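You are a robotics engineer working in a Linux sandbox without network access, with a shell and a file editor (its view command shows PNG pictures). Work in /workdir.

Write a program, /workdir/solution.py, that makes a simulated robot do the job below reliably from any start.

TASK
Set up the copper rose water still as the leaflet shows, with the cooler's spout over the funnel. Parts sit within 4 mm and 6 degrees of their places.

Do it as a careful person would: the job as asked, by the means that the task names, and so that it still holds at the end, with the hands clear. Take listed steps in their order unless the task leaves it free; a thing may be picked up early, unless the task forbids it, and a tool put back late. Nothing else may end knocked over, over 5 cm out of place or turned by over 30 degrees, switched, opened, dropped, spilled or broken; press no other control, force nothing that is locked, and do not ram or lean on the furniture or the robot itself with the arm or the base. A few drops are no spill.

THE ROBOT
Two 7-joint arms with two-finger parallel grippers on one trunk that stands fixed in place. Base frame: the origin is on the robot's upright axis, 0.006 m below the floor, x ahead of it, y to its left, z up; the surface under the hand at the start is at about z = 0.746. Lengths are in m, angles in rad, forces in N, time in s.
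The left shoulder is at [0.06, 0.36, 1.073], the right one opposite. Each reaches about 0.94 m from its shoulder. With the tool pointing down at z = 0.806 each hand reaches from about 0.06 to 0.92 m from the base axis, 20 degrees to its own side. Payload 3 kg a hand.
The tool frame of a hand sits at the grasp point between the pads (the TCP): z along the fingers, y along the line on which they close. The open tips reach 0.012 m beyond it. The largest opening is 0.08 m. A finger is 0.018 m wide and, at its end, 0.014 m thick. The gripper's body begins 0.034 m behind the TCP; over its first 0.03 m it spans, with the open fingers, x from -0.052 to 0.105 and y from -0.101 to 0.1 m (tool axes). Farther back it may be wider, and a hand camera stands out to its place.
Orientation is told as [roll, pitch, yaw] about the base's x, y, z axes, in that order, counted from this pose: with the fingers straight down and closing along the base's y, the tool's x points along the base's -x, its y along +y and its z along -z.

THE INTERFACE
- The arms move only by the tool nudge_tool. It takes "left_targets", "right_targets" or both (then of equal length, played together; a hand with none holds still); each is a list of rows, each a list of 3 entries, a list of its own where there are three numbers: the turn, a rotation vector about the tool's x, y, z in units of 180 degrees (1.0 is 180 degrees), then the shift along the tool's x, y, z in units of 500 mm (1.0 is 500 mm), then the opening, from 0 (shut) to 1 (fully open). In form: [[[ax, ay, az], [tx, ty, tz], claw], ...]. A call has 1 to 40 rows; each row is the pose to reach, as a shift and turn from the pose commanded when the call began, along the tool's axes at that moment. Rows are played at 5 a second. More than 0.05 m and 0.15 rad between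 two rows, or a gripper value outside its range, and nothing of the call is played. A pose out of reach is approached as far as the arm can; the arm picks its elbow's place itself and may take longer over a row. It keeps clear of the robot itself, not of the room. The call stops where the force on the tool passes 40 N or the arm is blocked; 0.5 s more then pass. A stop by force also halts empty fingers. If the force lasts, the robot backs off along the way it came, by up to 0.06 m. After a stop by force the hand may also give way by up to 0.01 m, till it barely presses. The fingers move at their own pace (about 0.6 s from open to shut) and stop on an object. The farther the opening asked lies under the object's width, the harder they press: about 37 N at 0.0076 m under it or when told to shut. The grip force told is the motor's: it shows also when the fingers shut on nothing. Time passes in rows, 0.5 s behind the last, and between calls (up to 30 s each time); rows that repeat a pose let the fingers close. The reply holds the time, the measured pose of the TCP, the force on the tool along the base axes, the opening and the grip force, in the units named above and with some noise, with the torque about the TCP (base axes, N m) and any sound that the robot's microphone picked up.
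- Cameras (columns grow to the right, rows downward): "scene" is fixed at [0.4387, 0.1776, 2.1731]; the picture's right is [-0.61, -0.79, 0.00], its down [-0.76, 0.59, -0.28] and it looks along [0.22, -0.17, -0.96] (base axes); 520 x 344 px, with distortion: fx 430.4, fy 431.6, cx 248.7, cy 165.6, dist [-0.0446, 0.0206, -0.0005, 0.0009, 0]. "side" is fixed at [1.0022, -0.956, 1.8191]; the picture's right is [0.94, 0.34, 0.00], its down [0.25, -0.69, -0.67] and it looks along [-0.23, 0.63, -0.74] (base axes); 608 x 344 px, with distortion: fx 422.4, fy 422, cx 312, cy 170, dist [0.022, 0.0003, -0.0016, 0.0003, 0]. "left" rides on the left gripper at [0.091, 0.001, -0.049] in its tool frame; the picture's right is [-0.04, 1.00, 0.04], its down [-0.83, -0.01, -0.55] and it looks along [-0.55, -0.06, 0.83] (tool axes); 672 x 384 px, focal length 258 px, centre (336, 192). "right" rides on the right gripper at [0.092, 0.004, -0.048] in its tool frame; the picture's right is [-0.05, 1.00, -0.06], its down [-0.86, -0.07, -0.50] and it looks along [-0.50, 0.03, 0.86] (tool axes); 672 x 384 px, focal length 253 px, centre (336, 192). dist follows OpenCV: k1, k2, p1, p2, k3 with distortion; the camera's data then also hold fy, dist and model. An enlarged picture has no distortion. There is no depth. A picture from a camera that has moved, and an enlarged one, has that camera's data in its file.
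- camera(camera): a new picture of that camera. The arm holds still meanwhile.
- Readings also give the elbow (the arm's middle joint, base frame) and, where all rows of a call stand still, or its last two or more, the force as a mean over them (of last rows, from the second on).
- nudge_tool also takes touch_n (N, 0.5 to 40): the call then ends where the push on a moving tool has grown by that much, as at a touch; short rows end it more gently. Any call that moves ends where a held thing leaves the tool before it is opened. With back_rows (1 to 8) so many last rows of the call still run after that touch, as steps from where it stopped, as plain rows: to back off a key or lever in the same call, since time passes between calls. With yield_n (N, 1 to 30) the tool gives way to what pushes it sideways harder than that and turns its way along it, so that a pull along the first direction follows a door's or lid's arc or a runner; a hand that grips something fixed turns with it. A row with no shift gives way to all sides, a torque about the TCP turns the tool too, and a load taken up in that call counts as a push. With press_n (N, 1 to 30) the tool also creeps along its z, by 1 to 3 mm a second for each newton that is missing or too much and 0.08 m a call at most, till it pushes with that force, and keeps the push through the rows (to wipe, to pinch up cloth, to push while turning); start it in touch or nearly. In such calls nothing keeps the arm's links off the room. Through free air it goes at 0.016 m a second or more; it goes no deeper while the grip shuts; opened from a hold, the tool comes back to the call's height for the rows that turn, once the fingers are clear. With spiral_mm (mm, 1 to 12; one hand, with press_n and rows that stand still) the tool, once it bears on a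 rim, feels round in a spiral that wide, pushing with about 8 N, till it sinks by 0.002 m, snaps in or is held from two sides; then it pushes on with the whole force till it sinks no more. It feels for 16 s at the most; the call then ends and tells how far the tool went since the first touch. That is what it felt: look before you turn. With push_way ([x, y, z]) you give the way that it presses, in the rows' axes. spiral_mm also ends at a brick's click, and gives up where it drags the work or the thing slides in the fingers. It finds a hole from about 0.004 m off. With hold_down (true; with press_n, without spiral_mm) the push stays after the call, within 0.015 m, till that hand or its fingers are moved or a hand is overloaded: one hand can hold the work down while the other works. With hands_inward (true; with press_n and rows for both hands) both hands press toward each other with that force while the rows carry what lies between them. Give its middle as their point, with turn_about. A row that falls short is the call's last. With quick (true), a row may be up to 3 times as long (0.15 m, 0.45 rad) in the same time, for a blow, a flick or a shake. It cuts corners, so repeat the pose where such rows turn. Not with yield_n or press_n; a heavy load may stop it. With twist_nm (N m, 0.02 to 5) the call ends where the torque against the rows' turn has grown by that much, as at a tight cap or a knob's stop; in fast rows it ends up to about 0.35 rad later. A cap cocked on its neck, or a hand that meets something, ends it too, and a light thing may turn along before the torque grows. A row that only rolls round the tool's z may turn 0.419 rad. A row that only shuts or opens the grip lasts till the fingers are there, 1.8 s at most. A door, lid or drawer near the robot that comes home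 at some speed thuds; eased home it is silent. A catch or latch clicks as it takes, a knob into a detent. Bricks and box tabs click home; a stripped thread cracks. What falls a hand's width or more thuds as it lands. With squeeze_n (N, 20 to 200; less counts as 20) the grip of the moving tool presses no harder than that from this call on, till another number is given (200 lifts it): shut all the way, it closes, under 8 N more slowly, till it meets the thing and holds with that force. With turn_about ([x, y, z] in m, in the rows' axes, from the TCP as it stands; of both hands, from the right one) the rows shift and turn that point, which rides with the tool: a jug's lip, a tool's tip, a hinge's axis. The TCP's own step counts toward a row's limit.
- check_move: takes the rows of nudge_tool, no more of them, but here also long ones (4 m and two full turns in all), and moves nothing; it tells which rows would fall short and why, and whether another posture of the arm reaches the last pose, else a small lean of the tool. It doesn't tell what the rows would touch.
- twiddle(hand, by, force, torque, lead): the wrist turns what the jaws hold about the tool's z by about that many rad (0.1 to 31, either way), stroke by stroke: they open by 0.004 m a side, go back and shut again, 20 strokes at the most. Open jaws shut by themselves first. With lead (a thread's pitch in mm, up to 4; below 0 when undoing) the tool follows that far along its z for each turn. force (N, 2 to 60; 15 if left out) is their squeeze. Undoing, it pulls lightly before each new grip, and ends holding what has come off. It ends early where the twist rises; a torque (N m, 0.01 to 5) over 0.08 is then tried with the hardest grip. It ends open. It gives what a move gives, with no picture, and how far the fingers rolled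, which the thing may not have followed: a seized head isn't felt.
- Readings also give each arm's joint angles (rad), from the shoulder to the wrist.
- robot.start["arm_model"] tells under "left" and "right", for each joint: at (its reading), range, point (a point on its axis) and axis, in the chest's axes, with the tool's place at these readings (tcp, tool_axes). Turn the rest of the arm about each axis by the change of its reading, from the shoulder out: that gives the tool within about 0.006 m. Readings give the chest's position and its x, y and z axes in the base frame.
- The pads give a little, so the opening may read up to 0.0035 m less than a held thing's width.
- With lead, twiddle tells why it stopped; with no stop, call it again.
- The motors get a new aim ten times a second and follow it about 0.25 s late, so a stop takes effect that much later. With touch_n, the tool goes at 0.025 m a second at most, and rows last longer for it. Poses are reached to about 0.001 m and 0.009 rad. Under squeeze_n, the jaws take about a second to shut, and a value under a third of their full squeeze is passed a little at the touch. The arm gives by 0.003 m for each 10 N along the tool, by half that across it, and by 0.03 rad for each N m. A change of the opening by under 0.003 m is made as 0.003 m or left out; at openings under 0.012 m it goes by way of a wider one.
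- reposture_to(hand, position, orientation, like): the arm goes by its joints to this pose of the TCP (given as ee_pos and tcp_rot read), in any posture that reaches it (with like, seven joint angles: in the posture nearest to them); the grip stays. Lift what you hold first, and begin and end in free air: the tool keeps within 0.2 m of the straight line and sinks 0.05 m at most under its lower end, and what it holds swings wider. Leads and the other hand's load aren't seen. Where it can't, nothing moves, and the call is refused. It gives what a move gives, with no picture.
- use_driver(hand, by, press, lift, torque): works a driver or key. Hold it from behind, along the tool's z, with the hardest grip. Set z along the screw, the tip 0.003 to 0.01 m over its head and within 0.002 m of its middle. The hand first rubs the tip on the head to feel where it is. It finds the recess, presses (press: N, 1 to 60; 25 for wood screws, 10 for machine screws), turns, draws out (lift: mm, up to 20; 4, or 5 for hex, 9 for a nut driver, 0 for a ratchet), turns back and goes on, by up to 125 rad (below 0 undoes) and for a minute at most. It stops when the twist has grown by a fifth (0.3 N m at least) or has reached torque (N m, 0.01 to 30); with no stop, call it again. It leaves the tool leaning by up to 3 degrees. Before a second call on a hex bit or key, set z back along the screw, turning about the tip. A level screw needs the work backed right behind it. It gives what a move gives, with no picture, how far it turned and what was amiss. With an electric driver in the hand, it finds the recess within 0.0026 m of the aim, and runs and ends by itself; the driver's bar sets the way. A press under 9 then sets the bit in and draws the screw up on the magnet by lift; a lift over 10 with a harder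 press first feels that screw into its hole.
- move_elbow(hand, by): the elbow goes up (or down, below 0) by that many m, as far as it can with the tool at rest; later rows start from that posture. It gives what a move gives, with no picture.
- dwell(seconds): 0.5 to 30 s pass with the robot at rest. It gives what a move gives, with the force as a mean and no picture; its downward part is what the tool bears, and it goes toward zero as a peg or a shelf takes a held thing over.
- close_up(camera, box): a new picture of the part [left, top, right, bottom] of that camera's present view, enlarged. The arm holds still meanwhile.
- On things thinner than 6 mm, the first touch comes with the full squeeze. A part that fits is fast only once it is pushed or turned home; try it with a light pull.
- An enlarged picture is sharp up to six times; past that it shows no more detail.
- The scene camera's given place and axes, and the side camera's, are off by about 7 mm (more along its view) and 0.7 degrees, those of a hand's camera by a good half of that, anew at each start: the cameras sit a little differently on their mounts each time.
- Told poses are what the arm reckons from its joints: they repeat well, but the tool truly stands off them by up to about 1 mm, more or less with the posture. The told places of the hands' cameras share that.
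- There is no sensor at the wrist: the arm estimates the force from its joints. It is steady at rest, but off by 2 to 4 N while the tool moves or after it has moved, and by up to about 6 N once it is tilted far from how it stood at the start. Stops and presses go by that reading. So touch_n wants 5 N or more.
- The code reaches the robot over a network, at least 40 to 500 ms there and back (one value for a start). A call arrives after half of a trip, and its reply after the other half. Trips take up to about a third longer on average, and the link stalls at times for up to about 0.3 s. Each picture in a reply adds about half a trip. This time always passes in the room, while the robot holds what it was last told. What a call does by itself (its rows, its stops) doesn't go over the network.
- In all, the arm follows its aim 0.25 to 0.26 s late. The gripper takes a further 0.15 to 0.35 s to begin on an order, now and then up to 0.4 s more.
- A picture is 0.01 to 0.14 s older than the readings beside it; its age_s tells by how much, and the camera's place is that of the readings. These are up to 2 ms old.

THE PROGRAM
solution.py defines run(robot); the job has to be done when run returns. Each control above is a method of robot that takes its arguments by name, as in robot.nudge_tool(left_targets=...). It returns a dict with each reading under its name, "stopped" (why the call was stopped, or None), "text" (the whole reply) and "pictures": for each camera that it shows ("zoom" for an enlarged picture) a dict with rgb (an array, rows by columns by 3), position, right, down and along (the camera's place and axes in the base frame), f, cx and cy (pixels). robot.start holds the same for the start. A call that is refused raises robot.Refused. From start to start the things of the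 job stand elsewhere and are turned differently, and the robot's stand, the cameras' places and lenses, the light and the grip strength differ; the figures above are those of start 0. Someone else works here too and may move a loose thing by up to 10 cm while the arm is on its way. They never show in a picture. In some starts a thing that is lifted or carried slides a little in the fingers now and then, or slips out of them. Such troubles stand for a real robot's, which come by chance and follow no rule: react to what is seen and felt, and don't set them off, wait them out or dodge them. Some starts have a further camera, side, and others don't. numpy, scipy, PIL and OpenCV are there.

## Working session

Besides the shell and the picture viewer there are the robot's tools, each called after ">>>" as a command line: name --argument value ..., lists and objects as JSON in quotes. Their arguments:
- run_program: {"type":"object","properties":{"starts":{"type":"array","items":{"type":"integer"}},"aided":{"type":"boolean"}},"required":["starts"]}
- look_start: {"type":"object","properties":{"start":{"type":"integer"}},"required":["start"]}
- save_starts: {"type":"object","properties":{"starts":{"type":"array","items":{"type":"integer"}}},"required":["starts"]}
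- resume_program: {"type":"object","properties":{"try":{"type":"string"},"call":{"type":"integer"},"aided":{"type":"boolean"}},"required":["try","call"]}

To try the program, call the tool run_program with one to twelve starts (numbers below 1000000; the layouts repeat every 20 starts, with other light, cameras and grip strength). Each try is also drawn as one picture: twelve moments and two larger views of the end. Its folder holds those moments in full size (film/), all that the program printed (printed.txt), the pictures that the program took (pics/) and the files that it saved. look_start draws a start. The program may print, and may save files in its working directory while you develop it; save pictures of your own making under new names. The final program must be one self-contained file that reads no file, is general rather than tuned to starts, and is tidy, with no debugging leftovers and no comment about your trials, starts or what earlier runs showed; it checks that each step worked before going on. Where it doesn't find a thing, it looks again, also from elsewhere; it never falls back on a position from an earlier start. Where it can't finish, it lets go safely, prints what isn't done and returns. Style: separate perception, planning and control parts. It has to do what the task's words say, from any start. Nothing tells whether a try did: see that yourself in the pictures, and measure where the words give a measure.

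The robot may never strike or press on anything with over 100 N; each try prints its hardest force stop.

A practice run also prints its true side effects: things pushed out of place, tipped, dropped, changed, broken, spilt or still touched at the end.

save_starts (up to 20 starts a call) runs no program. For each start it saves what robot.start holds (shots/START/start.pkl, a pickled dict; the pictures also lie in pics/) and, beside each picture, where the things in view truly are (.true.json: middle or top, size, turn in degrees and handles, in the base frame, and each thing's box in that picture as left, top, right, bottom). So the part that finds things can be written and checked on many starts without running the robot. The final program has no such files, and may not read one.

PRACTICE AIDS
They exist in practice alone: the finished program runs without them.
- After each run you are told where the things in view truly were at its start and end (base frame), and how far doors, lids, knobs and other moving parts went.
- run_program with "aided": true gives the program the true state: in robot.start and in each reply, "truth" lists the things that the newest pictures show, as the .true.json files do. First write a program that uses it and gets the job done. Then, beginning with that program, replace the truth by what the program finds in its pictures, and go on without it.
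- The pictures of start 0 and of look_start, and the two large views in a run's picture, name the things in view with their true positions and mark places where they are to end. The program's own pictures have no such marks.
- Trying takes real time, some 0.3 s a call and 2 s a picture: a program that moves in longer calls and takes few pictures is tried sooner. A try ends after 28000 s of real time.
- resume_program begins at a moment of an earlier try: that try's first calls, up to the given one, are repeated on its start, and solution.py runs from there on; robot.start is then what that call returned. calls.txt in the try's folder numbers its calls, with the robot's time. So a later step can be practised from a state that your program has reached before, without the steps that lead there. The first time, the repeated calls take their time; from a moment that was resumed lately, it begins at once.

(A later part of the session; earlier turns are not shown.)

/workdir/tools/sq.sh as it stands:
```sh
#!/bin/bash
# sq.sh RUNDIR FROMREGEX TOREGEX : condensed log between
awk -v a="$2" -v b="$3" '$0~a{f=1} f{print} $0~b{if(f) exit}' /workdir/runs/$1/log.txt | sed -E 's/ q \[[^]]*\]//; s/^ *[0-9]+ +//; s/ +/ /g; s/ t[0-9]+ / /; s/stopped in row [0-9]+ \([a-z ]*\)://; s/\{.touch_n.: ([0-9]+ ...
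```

```bash
cd /workdir; grep -HE 'NOTE (FORCED|SLIPOUT|.* slid)|NOTE fallen.* q 0.(5[5-9]|[6-9])|STOP' runs/024_*/log.txt | grep -v 'touch_n' | sed -E 's/runs.024_start//; s/.log.txt: *[0-9]+ +(NOTE)?/ /; s/ +/ /g; s/ q \[[^]]*\]//' | grep -v 'left the tool' | cut -c1-130; tools/sq.sh 024_start2000 '== coil' 'SETBACK' | tail -8
```

```text
2000 fallen #52 BOILER q 0.78 [664.4 357.3 780.7] tilt 0
2000 FORCED pillar c471 [ 886. -195.8 850.3] fall 46
2000 fallen #108 PILLAR q 0.77 [ 958. -280.9 764.2] tilt 90
2011 FORCED pillar c472 [ 814.2 -249. 857.7] fall 68
2011 fallen #109 PILLAR q 0.77 [ 889.3 -290.8 750.4] tilt 90
2011 SLIPOUT cooler c613 [ 744.9 -263.3 923.5]
2011 fallen #140 COOLER q 0.78 [ 757.3 -300.1 767.1] tilt 0
2011 FORCED pipe c731 [ 777.5 -381.9 827.3] fall 48
2011 fallen #178 PIPE q 0.87 [ 812.1 -465.2 748. ] tilt 91
2011 load #186 q 0.87 rot [-0.5 -1.8 -1.2] foot [ 4.2 -0.8 0.1] tilt [-2. 0.6] NOTE pipe slid
2019 FORCED pillar c408 [ 617.8 -386.3 867.3] fall 76
2019 fallen #105 PILLAR q 0.80 [ 661. -602.5 752.6] tilt 90
2019 FORCED pipe c573 [ 621.9 -197.4 828.3] fall 47
2019 fallen #148 PIPE q 0.87 [ 629.2 -206.8 740.1] tilt 90
2019 load #162 q 0.49 rot [-0.7 -0.3 1.6] foot [ 2.2 -3.6 -0.2] tilt [-0.8 17.7] NOTE pipe slid
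2019 load #163 q 0.44 rot [-1.3 -0.4 1.3] foot [ 2. -4.4 -0.2] tilt [-0.6 18.1] NOTE pipe slid
2019 load #164 q 0.94 rot [-3. 0.5 -3.8] foot [ 5.7 1.9 -4.9] tilt [ -4.4 -57. ] NOTE pipe slid
3016 load #64 q 0.85 rot [-0.1 0. -0. ] foot [ -0.1 0.2 -19.8] tilt [0.4 0.2] NOTE column slid
3016 FORCED phial c379 [794.3 -32.4 826.8] fall 53
3016 fallen #91 PHIAL q 0.85 [745.2 -38.7 760.2] tilt 90
3016 FORCED cooler c543 [ 808.8 -150.7 900. ] fall 120
3016 fallen #131 COOLER q 0.77 [ 809.4 -148.6 780.1] tilt 0
3016 FORCED coil c635 [ 734.6 -142.7 829.6] fall 45
3016 fallen #147 COIL q 0.73 [ 754.1 -115.4 784.2] tilt 0
3016 FORCED thermometer c757 [780.1 12.2 944.5] fall 185
3016 fallen #191 THERMOMETER q 0.56 [981.2 35.1 763.6] tilt 54
3016 fallen #201 THERMOMETER q 0.67 [874.6 -72.2 829.1] tilt 62
3016 fallen #210 THERMOMETER q 0.55 [999.9 -41.3 782.6] tilt 57
3018 fallen #22 PLATE q 0.92 [659.3 -4.2 783.5] tilt 0
3018 FORCED phial c456 [ 715.6 -368.8 883.2] fall 104
3018 fallen #112 PHIAL q 0.85 [ 660.8 -443.2 765.3] tilt 90
3018 FORCED cooler c598 [ 761.5 -186.6 919.7] fall 135
3018 fallen #150 FUNNEL q 0.77 [935.5 -92.8 760.9] tilt 62
3018 fallen #151 COOLER q 0.84 [ 836.6 -260.5 779.1] tilt 90
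3018 fallen #156 FUNNEL q 0.74 [935.4 -92.8 760.7] tilt 62
3018 fallen #161 FUNNEL q 0.75 [935.4 -92.8 761. ] tilt 62
3018 fallen #167 FUNNEL q 0.70 [935.5 -92.8 760.5] tilt 62
3018 fallen #172 FUNNEL q 0.71 [935.2 -92.9 761. ] tilt 62
3018 fallen #177 FUNNEL q 0.73 [935.5 -92.8 760.8] tilt 62
5012 SLIPOUT second leg c131 [778. 101. 845.3]
5012 fallen #24 LEG q 0.94 [771.2 124.9 776.9] tilt 0
5012 fallen #67 PLATE q 0.87 [685.1 308.1 766.3] tilt 0
5012 SLIPOUT dome c448 [657.2 21.7 886.9]
5012 fallen #100 DOME q 0.80 [666.5 24.1 762.5] tilt 0
5012 FORCED pipe c682 [ 730.2 -105.1 979.3] fall 199
5012 fallen #158 PIPE q 0.84 [ 730.7 -121.4 746.8] tilt 92
5012 load #165 q 0.50 rot [-0.4 -0.3 1. ] foot [ 1.9 -2.8 -0.3] tilt [-0.6 17.4] NOTE pipe slid
5012 load #166 q 0.50 rot [-0.1 -0. 0.7] foot [ 1.2 -2.4 -0.2] tilt [-0. 17.1] NOTE pipe slid
5012 load #167 q 0.55 rot [-2.9 -0.5 0.7] foot [ 0.8 -2.8 1.9] tilt [-0.6 19.8] NOTE pipe slid
5012 load #169 q 0.87 rot [-2.1 -2.1 -1.5] foot [ 2. -2. -0.6] tilt [-1.5 18.8] NOTE pipe slid
5012 load #171 q 0.60 rot [-1. -0.7 -0.4] foot [ 1.6 -3. 0.2] tilt [-0.8 18.1] NOTE pipe slid
5012 load #172 q 0.82 rot [-0.4 3.1 -1.2] foot [ 1.3 -1.2 -7.3] tilt [-56. -12.1] NOTE pipe slid
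5012 fallen #175 PIPE q 0.85 [ 672.2 -137.9 737.2] tilt 90
5012 load #189 q 0.58 rot [0.8 0.4 1.3] foot [-2.2 2.6 -0.1] tilt [ 0.8 -17.7] NOTE pipe slid
5012 load #190 q 0.65 rot [16.4 1.3 0.1] foot [-1.8 20.9 8.9] tilt [ 1. -31.6] NOTE pipe slid
5012 load #191 q 0.88 rot [-14.9 0.9 -0.8] foot [ -1.8 -21. -3.7] tilt [ 0.7 -2.2] NOTE pipe slid
5012 load #192 q 0.64 rot [1.2 0.4 0.4] foot [-1.4 3.3 0.8] tilt [ 0.9 -18.1] NOTE pipe slid
5012 load #193 q 0.87 rot [ 2.6 1. -1. ] foot [-1. 3.6 0.7] tilt [ 0.6 -19.3] NOTE pipe slid
5012 load #195 q 0.86 rot [ 3.5 1.7 -0.2] foot [-2.4 4.4 0.7] tilt [ 2. -20.3] NOTE pipe slid
5012 load #196 q 0.79 rot [-1.4 1.8 0.1] foot [-1.4 1.6 -5.5] tilt [-40.1 -40.8] NOTE pipe slid
5012 load #198 q 0.78 rot [-1.8 2.1 0.4] foot [-1.7 0.6 -5.2] tilt [-40.1 -40.9] NOTE pipe slid
5012 load #200 q 0.73 rot [-2.1 2.4 -0.5] foot [ 0.4 1. -6.4] tilt [-40.9 -40. ] NOTE pipe slid
5014 fallen #90 PETALS q 0.67 [ 676.6 -105.8 774.1] tilt 0
5014 FORCED pipe c613 [ 739. -312.2 920.8] fall 124
5014 fallen #180 PIPE q 0.85 [ 700.2 -277.1 765.8] tilt 60
== coil left hold 0 cost 5.5 pitch,yaw [42. 60.] 
mv c627 r n13 [ 613. -250.8 1224.5] [ 0. -2.7 24.1] F [-2. 0.8 1.4] w 69.2 
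mv c628 r n12 [ 449. -359.7 1329.7] [ 0. -0.1 -0.3] F [-1.6 0.2 -0.1] w 69.2 
mv c629 l n19 [ 619.5 77.3 1121.7] [ -0.1 26.2 -109.2] F [-1.7 4.8 -1.2] w 79.6 
mv c630 l n19 [723.3 -94.2 973.1] [ 0.3 41.9 -175.6] F [ 1.6 4. -2.8] w 79.6 
mv c632 l n8 [ 728.1 -163.7 973.4] [ 0.3 41.9 -175.7] F [ 0.8 2.4 -1.2] w 79.6 
fit #142 cooler 2 q 0.85 d [0.2 0.4 0.9] at [ 812.7 -122.5 894.9] tilt [0. 0.] yaw -85.9
SETBACK the left hand has no free way
```

```bash
cd /workdir && ls && wc -l src/*.py solution.py
```

```text
dev
pics
runs
shots
solution.py
src
start0
tools
    99 src/00_head.py
   252 src/10_solids.py
   155 src/20_kit.py
   113 src/25_robot.py
   177 src/30_fit.py
   230 src/40_search.py
    36 src/45_calib.py
   192 src/50_scene.py
   383 src/60_plan.py
   126 src/70_arm.py
   368 src/80_job.py
  2255 solution.py
  4386 total
```

```bash
cd /workdir && cat src/60_plan.py
```

```text
# ======================================================================================
# Planning: grips and ways
# ======================================================================================


def openings(hold, scale):
    """The jaws' opening to come to the part, on it, and to let it go."""
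    width = hold.width * MM * scale
    if hold.from_inside:
        width -= 2 * FINGERTIP_THICKNESS
        return width - hold.gape * MM, width, width - hold.play * MM
    return min(width + hold.gape * MM, FULL_OPENING), width, width + hold.play * MM


def raised(poses, height):
    poses = poses.copy()
    poses[..., 2, 3] += height
    return poses


def vantage(point, tool, distance):
    """The tool pose, turned as the given one, whose camera sees the point past the fingers."""
    pose = tool.copy()
    pose[:3, 3] = point - tool[:3, :3] @ (CAMERA + distance * unit(np.array([-0.4, 0, 1])))
    return pose


def likenesses(shape):
    """Turns about the shape's axis after which it looks the same."""
    return np.array([frame(yaw=yaw) for yaw in np.arange(0, 6.28, shape.period or 10 * DEG)])


@dataclass(frozen=True)
class Transfer:
    """One hand takes a step's part to a spot or, with no spot, to its place."""
    step: Step
    spot: np.ndarray = None
    cost: float = np.inf
    side: str = None
    hold: Hold = None
    grip: np.ndarray = None     # the tool's pose in the part's frame
    release: np.ndarray = None  # the tool's pose where it lets go
    sliding: tuple = ()  # the things that slide along over the table, if nothing is lifted


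def cheapest(transfers):
    return min(transfers, key=lambda transfer: transfer.cost)


class Planner:
    USUAL_COST = 4.0
    ROOM = 0.02
    EASY_REACH = 0.927
    LONGEST_SLIDE = 0.041

    def __init__(self, scene, linkages):
        self.scene, self.linkages = scene, linkages

    def gaps(self, side, poses, width, obstacles, load=None):
        """For each obstacle and tool pose, how far the arm and its load stay clear."""
        balls = hand_balls(width)
        if load is not None:
            balls = np.vstack([balls, np.insert(load.filling, 3, 4 * MM, axis=1)])
        forearm, radii = self.linkages[side].forearm_balls(poses)
        centres = np.einsum("nij,kj->nki", poses[:, :3, :3], balls[:, :3]) + poses[:, None, :3, 3]
        centres, radii = np.hstack([centres, forearm]), np.hstack([balls[:, 3], radii])
        other_arm = [Body(PARKED_ARM, frame(parking(other))) for other in SIDES if other != side]
        gaps = []
        for body in (*obstacles, *other_arm):
            gap = norm(centres - body.middle) - body.shape.radius * body.scale
            near = gap - radii < 2 * self.ROOM
            if near.any():
                gap[near] = body.distance(centres[near])
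            gaps.append((gap - radii).min(1))
        return np.array(gaps)

    def costs(self, side, poses, width, obstacles, rise):
        """How awkward it is to come straight down to each tool pose; inf if impossible."""
        linkage = self.linkages[side]
        reach = np.minimum(linkage.spare_reach(poses), linkage.spare_reach(raised(poses, rise)))
        turn, lean = linkage.spare_turn(poses), angle_between(poses[:, :3, 2], -UP)
        camera_low, slant = poses[:, 2, 0] < 0, abs(poses[:, 2, 1])
        costs = (ramp(reach, 0.03, 0) ** 2 + 0.5 * ramp(turn, 0.3, 0) + 0.1 * (1 + poses[:, 0, 0])
                 + (lean / (30 * DEG)) ** 2 * np.where(camera_low, 1.0, 0.5) + (4 * slant) ** 2)
        too_steep = (lean > np.where(camera_low, 56, 80) * DEG) | (slant > 0.55)
        costs[(reach < 0) | (turn < 0) | too_steep] = np.inf
        for height in (0, 0.03):
            possible = np.isfinite(costs)
            gaps = self.gaps(side, raised(poses[possible], height), width, obstacles)
            costs[possible] += np.where(gaps > 0, 1.5 * ramp(gaps, self.ROOM, 0) ** 2, np.inf).sum(0)
        return costs

    def _grips(self, hold, pose, pitches):
        """Tool poses in the frame of a part at the pose, for each pitch (rows) and place (columns).

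        Thin and spare holds on a lying part are taken with the very tips, which stay off the table.
        """
        pitch = np.array(pitches)[:, None]
        corner = (abs(np.cos(pitch)) + abs(np.sin(pitch))) * 9 * MM
        by_the_tips = (hold.width < 15 or hold.spare) and abs(pose[2, 2]) < 0.6
        back = np.sign(pitch) * (corner - 4 * MM) * by_the_tips
        x, y, yaw = np.transpose(hold.places * np.array([MM * self.scene.scale] * 2 + [DEG]))
        z = hold.limit * MM * self.scene.scale + (-corner if hold.spare else corner)
        values = np.broadcast_arrays(x + back * np.cos(yaw), y + back * np.sin(yaw), z, 0, pitch, yaw)
        grips = tool_poses(np.stack(values, -1).reshape(-1, 6)) @ frame(-PAD_MIDDLE * UP)
        return grips.reshape(len(pitch), -1, 4, 4)

    def _grip_costs(self, side, step, hold, grips, pose, placing=False):
        """The cost of each grip on the part when it is at the pose."""
        wide, _, released = openings(hold, self.scene.scale)
        pose = raised(pose, placing * step.fall * MM)
        loose = [other.name for other in self.scene.undone]
        obstacles = [replace(body, margin=2.5 * MM * (name in loose))
                     for name, body in self.scene.bodies.items() if name != step.name]
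        obstacles.append(Body(step.shape, pose, self.scene.scale))
        costs = self.costs(side, pose @ grips.reshape(-1, 4, 4), released if placing else wide,
                           obstacles, step.depth * MM + 0.01 if placing else 0.05)
        return costs.reshape(grips.shape[:-2])

    @staticmethod
    def _blindness(step, grips):
        """A cost for grips with which an end of the part is out of the camera's view."""
        ahead = inverse(grips)[..., 0, :] @ np.insert(step.shape.filling[:10], 3, 1, axis=1).T
        return 2 * ramp(ahead.max(-1), 0.065, 0.095)

    def _best_move(self, step, start, spot=None):
        """The best transfer of the part from a pose to a spot, else to its place."""
        end = self.scene.goal(step) if spot is None else spot
        steepest = 54 + 6 * round(tilt_of(start) / (6 * DEG))
        moves = [Transfer(step, spot)]
        holds = [hold for hold in step.holds if not hold.spare or tilt_of(start) > 20 * DEG]
        for hold, side in itertools.product(holds, SIDES):
            grips = self._grips(hold, start, np.arange(-steepest, steepest + 1, 6) * DEG)
            taking = self._grip_costs(side, step, hold, grips, start) + self._blindness(step, grips)
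            if not step.shape.period:
                taking[taking > taking.min(1, keepdims=True)] = np.inf
            grips, taking = grips[np.isfinite(taking)], taking[np.isfinite(taking)]
            if len(grips):
                releases = likenesses(step.shape) @ grips[:, None]
                costs = taking[:, None] + self._grip_costs(side, step, hold, releases, end, spot is None)
                i, j = np.unravel_index(costs.argmin(), costs.shape)
                moves.append(Transfer(step, spot, costs[i, j] + hold.cost, side, hold, grips[i],
                                      end @ releases[i, j]))
        return cheapest(moves)

    def _by_way_of(self, step, start, stops):
        """The best transfer to the part's place, or to one of the stops (spot, cost from there on)."""
        moves = [self._best_move(step, start)]
        for spot, onward in stops:
            if onward < moves[0].cost:
                move = self._best_move(step, start, spot)
                moves.append(replace(move, cost=move.cost + onward))
        return cheapest(moves)

    def _standing_stops(self, step):
        if np.isinf(step.standing_cost):
            return []
        lean = min(tilt_of(self.scene.bodies[step.name].pose), 60 * DEG)
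        return [(spot, step.standing_cost + self._best_move(step, spot).cost)
                for spot in self.free_spots(step, lean=lean)]

    def _toppling_stops(self, step):
        """Where to let a flat part go so that it settles on its other face."""
        way = -np.sign(self.scene.bodies[step.name].pose[2, 1])
        stops = []
        for spot in self.free_spots(step, way * 17 * DEG, 53 * DEG):
            settled = Body(step.shape, spot, self.scene.scale).tipped(way * 71 * DEG)
            stops.append((spot, 3 * self.USUAL_COST + self._best_move(step, settled.pose).cost))
        return stops

    def _move_or_regrip(self, step):
        """The transfer to the part's place, or else to where it can be gripped anew."""
        start = self.scene.bodies[step.name].pose
        plan = self._best_move(step, start)
        if plan.cost < step.standing_cost + self.USUAL_COST:
            return plan
        if np.isinf(self._best_move(step, start, start).cost):
            return plan
        fallen = tilt_of(start) > 20 * DEG and len(step.shape.lies)
        stops = self._toppling_stops(step) if fallen and step.name == "pipe" else self._standing_stops(step)
        plan = self._by_way_of(step, start, stops)
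        if fallen and plan.cost > 4 * self.USUAL_COST:
            lying = [(spot, self.USUAL_COST + self._by_way_of(step, spot, stops).cost)
                     for spot in self._lying_spots(step)]
            plan = cheapest([plan, self._by_way_of(step, start, lying)])
        return plan

    def _cost_among(self, step, bodies):
        """What the step would cost if the things stood as given."""
        return Planner(replace(self.scene, bodies=bodies), self.linkages)._move_or_regrip(step).cost

    def _clearing_moves(self, step):
        """Transfers that take a neighbour out of the way."""
        bodies = self.scene.bodies
        for other in STEPS:
            if (other.name in bodies and other.name not in (step.name, *self.scene.installed, *RACKED)
                    and norm(bodies[other.name].origin - bodies[step.name].origin) < 0.2):
                onward = self._cost_among(step, {n: b for n, b in bodies.items() if n != other.name})
                for spot in self.free_spots(other, away_from=step.name) if np.isfinite(onward) else ():
                    move = self._best_move(other, bodies[other.name].pose, spot)
                    yield replace(move, cost=move.cost + onward + other.standing_cost)

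    def _may_slide(self, names, motion):
        """Whether the motion keeps the first named body near its home and clear of all the rest."""
        body = self.scene.moved(names, motion)[names[0]]
        ends = np.linspace(body.shape.low, body.shape.high, 5)[1:4] * [1, 0, 0]
        way = norm(body.outer(ends) - body.at(self.scene.homes.get(names[0], body.pose)).outer(ends))
        points = body.outer(grid(*np.linspace(body.shape.low, body.shape.high, 9).T))
        return way.max() < self.LONGEST_SLIDE and all(
            other.distance(points).min() > 0.012 for other in self.scene.without("table", *names))

    def _rack_moves(self, step):
        """Slides of the pipe with its rack, after which the hand can lean the other way."""
        names, pipe = ("pipe rack", "pipe"), self.scene.bodies["pipe"]
        shifts = sorted(spread_over(0.04, 0.01), key=lambda shift: shift[0])
        for yaw in np.arange(-24, 25, 6) * DEG:
            motions = (frame(pipe.middle + shift, yaw) @ frame(-pipe.middle) for shift in shifts)
            motion = next((motion for motion in motions if self._may_slide(names, motion)), None)
            if motion is not None:
                onward = self._cost_among(step, {**self.scene.bodies, **self.scene.moved(names, motion)})
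                move = self._best_move(step, pipe.pose, motion @ pipe.pose)
                yield replace(move, cost=move.cost + onward + self.USUAL_COST, sliding=names)

    def _longest_reaches(self, motions):
        """For each motion of the board, how far a hand would then have to reach at the most."""
        shoulders = np.array([[linkage.shoulder] for linkage in self.linkages.values()])
        steps = [step for step in STEPS if step.name in self.scene.bodies]
        starts, seats = (np.array([scene.bodies[step.name].outer((step.holds[0].limit + 10) * MM * UP)
                                   for step in steps]) for scene in (self.scene, self.scene.finished()))
        able = (norm(starts - shoulders) < self.EASY_REACH) | [step.name not in RACKED for step in steps]
        able |= ~able.any(0)
        return np.array([np.where(able, norm(carry(motion, seats) - shoulders), np.inf).min(0).max()
                         for motion in motions])

    def _board_pulls(self):
        """Pulls at a collar that bring far seats nearer. The board's other end trails behind."""
        board, shifts = self.scene.bodies["board"], spread_over(0.04, 4 * MM)
        collars = [board.outer(np.array([hold.places[0][0], 0, 0]) * MM) for hold in BOARD_STEP.holds]
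        reach, = self._longest_reaches([np.eye(4)])
        for hold, collar, tail in zip(BOARD_STEP.holds, collars, collars[::-1]):
            step = replace(BOARD_STEP, holds=[hold])
            if reach < self.EASY_REACH or np.isinf(self._best_move(step, board.pose, board.pose).cost):
                continue
            yaws = np.angle((collar + shifts - tail) @ [1, 1j, 0] / ((collar - tail) @ [1, 1j, 0]))
            motions = [frame(collar + shift, yaw) @ frame(-collar) for shift, yaw in zip(shifts, yaws)]
            costs = np.maximum(self._longest_reaches(motions), self.EASY_REACH - 0.02) + 0.2 * norm(shifts)
            for i in np.argsort(costs)[:np.sum(costs < reach - 3 * MM)]:
                if self._may_slide(["board"], motions[i]):
                    move = self._best_move(step, board.pose, motions[i] @ board.pose)
                    if np.isfinite(move.cost):
                        yield replace(move, cost=costs[i], sliding=("board",))
                        break

    def _removal(self, step):
        """The transfer that takes a part off the still again."""
        start, home = self.scene.bodies[step.name].pose, self.scene.homes.get(step.name)
        spots = self.free_spots(step) if home is None or step.name not in RACKED else [home]
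        return cheapest([Transfer(step), *(self._best_move(step, start, spot) for spot in spots)])

    def transfer(self, step):
        """The next move toward getting the step done."""
        pulls = [] if self.scene.installed else list(self._board_pulls())
        if pulls:
            return cheapest(pulls)
        burdens = list(self.scene.resting_on(step.name))
        if burdens:
            return self._removal(burdens[-1])
        plan = self._move_or_regrip(step)
        if np.isinf(plan.cost):
            step = replace(step, holds=[replace(hold, gape=7, play=min(hold.play, 6)) for hold in step.holds])
            plan = self._move_or_regrip(step)
        if np.isinf(plan.cost):
            racked = step.name == "pipe" and self.scene.bodies["pipe"].upright
            plan = cheapest([plan, *self._clearing_moves(step), *(self._rack_moves(step) if racked else ())])
        return plan

    def free_spots(self, step, tilt=0.0, lean=0.0, away_from=None):
        """Poses of the part on bare table, at that tilt, with room for a hand that leans so far."""
        table, part = self.scene.bodies["table"], self.scene.standing(step.shape).tipped(tilt)
        others = self.scene.without("table", step.name)
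        places = table.outer(grid(np.arange(0.06 if tilt else 0.05, 0.34, 0.02),
                                  np.arange(-0.52, 0.53, 0.02), [0])) * (1 - UP)
        if away_from:
            places = places[norm((places - self.scene.bodies[away_from].origin)[:, :2]) > 0.22]
        spots = np.array([displaced(copy.pose, place - part.middle * (1 - UP))
                          for copy in turned_copies(part, 45 * DEG) for place in places])
        points = np.einsum("nij,kj->nki", spots[:, :3, :3], part.scale * step.shape.filling[:30])
        room = np.min([body.distance(points + spots[:, None, :3, 3]).min(1) for body in others], 0)
        spots, room = spots[room > 0.015], room[room > 0.015]
        hold = step.holds[0]
        grips = self._grips(hold, part.pose, [abs(abs(tilt) - lean), -abs(abs(tilt) - lean)])[:, ::3]
        tools = spots[:, None] @ grips[abs(angle_between((part.pose @ grips)[..., :3, 2], -UP) - lean) < DEG]
        costs = np.array([self.costs(side, tools.reshape(-1, 4, 4), openings(hold, part.scale)[0], others,
                                     0.05).reshape(tools.shape[:2]).min(1) for side in SIDES])
        inward, along, _ = table.inner(spots[:, :3, :3] @ step.shape.middle + spots[:, :3, 3]).T
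        costs += 2 * ramp(room, 0.06, 0) + ramp(inward, 0.12, 0.05) + ramp(abs(along), 0.4, 0.55)
        chosen = []
        for cost in (costs.mean(0), costs.mean(0), *costs, *costs):
            for spot in chosen:
                alike = angle_between(spots[:, :3, 0], spot[:3, 0]) < 60 * DEG
                cost[alike & (norm(spots[:, :3, 3] - spot[:3, 3]) < 0.1)] = np.inf
            if np.isfinite(cost).any():
                chosen.append(spots[cost.argmin()])
        return chosen

    def _lying_spots(self, step):
        """Where to lay a fallen part down anew; one that is upside down is left to settle."""
        pose = self.scene.bodies[step.name].pose
        tilt = 102 * DEG if tilt_of(pose) > 135 * DEG else step.shape.lies[0]
        return self.free_spots(step, np.copysign(tilt, pose[2, 1]), 50 * DEG)

    def turn_to_place(self, transfer, load, goal):
        """The turn of the held part, of those that look alike, that is best to place it with."""
        turns = likenesses(transfer.step.shape)
        grips = turns @ inverse(load.pose)
        costs = self._grip_costs(transfer.side, transfer.step, transfer.hold, grips, goal, True)
        if np.isinf(costs.min()):
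            raise Setback(f"the {transfer.step.name} can't be placed as it is held")
        return turns[np.argmin(costs + angle_between((goal @ grips)[:, :3, 1], transfer.release[:3, 1]))]

    def lift(self, part):
        """How far a part must rise to be well clear of what it stands in or by."""
        heights = np.arange(0, 0.1, 5 * MM)
        points = part.filling + heights[:, None, None] * UP
        room = np.min([body.distance(points).min(1) for body in self.scene.without()], 0)
        return heights[room < 4 * MM].max(initial=0) + 0.03

    def free_pose(self, side, pose, width, load=None):
        """The nearest tool pose, higher or closer in, at which the hand has room all round."""
        shifts = grid(-np.arange(0, 0.13, 0.03), [0], np.arange(0, 0.25, 0.015))
        poses = self.linkages[side].within_reach(
            np.array([displaced(pose, shift) for shift in sorted(shifts, key=norm)]))
        room = self.gaps(side, poses, width, self.scene.without(), load).min(0)
        return poses[np.minimum(room, 0.7 * self.ROOM).argmax()]

    def way(self, side, start, goal, width, load=None):
        """Tool poses that lead from start to goal through free air; a load is carried low."""
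        linkage, obstacles = self.linkages[side], self.scene.without()
        ends = self.gaps(side, np.array([start, goal]), width, obstacles, load)

        def lack(poses):
            """How much room each pose lacks; near the way's ends less will do."""
            need = np.min([gap[:, None] + 0.25 * norm(poses[:, :3, 3] - end[:3, 3]) - 8 * MM
                           for gap, end in zip(ends.T, (start, goal))], 0)
            gaps = self.gaps(side, poses, width, obstacles, load)
            return np.max(np.minimum(need, self.ROOM) - gaps, 0, initial=0)

        ways = []
        for bend in (0, -0.05, 0.05, -0.1, 0.1, -0.17, -0.25) if load else (0, -0.08, -0.16, -0.24):
            poses = self._way_over(linkage, start, goal, bend, lack, low=load is not None)
            cost = self._risk(poses, load) if load else norm(np.diff(poses[:, :3, 3], axis=0)).sum()
            ways.append((lack(poses).max(), cost, poses))
        shortfall, _, poses = min(ways, key=lambda way: (max(way[0], 3 * MM), way[1]))
        if shortfall > self.ROOM / 2:
            raise NoWay(f"the {side} hand has no free way")
        return poses

    @staticmethod
    def _way_over(linkage, start, goal, bend, lack, low):
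        """The way that bends outward by so much and climbs wherever room is lacking."""
        first, last = linkage.values(start), linkage.values(goal)
        count = 2 + int(max((norm((last - first)[:2]) + abs(bend)) / 0.025, norm((last - first)[3:]) / 0.11))
        values = np.linspace(first, last, count)
        values[:, 0] = np.maximum(values[:, 0] + bend * np.sin(np.linspace(0, np.pi, count)),
                                  np.minimum(values[:, 0], 0.5))
        lower, higher = sorted([first[2], last[2]])
        values[1:-1, 2] = lower if low else np.maximum(values[1:-1, 2], min(higher, 1.1))
        tight = np.ones(count, bool)
        while tight.any() and values[tight, 2].min() < 1.3:
            tight[tight] = lack(linkage.within_reach(tool_poses(values[tight]))) > 0
            values[tight, 2] += 0.015
        apart = np.maximum(abs(np.arange(count) - np.arange(count)[:, None]) - 1, 0)
        values[:, 2] = np.max(values[:, 2] - apart * (0.05 if low else 0.015), 1)
        return linkage.within_reach(linkage.line(start, *tool_poses(values), goal, step=0.03))

    def _risk(self, poses, load):
        """The way's length, weighted by how far the load could fall and by what it might hit."""
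        path = poses[:, :3, :3] @ load.middle + poses[:, :3, 3]
        beneath = path * (1 - UP) + (self.scene.level + 5 * MM) * UP
        room = np.min([body.distance(beneath) for body in self.scene.without("table")], 0)
        from_edge = self.scene.bodies["table"].inner(beneath)[:, 0]
        harm = (path[:, 2] - self.scene.level) * (1 + 3 * ramp(room, 0.08, 0)) + ramp(from_edge, 0.1, 0)
        return harm[1:] @ norm(np.diff(path, axis=0))
```

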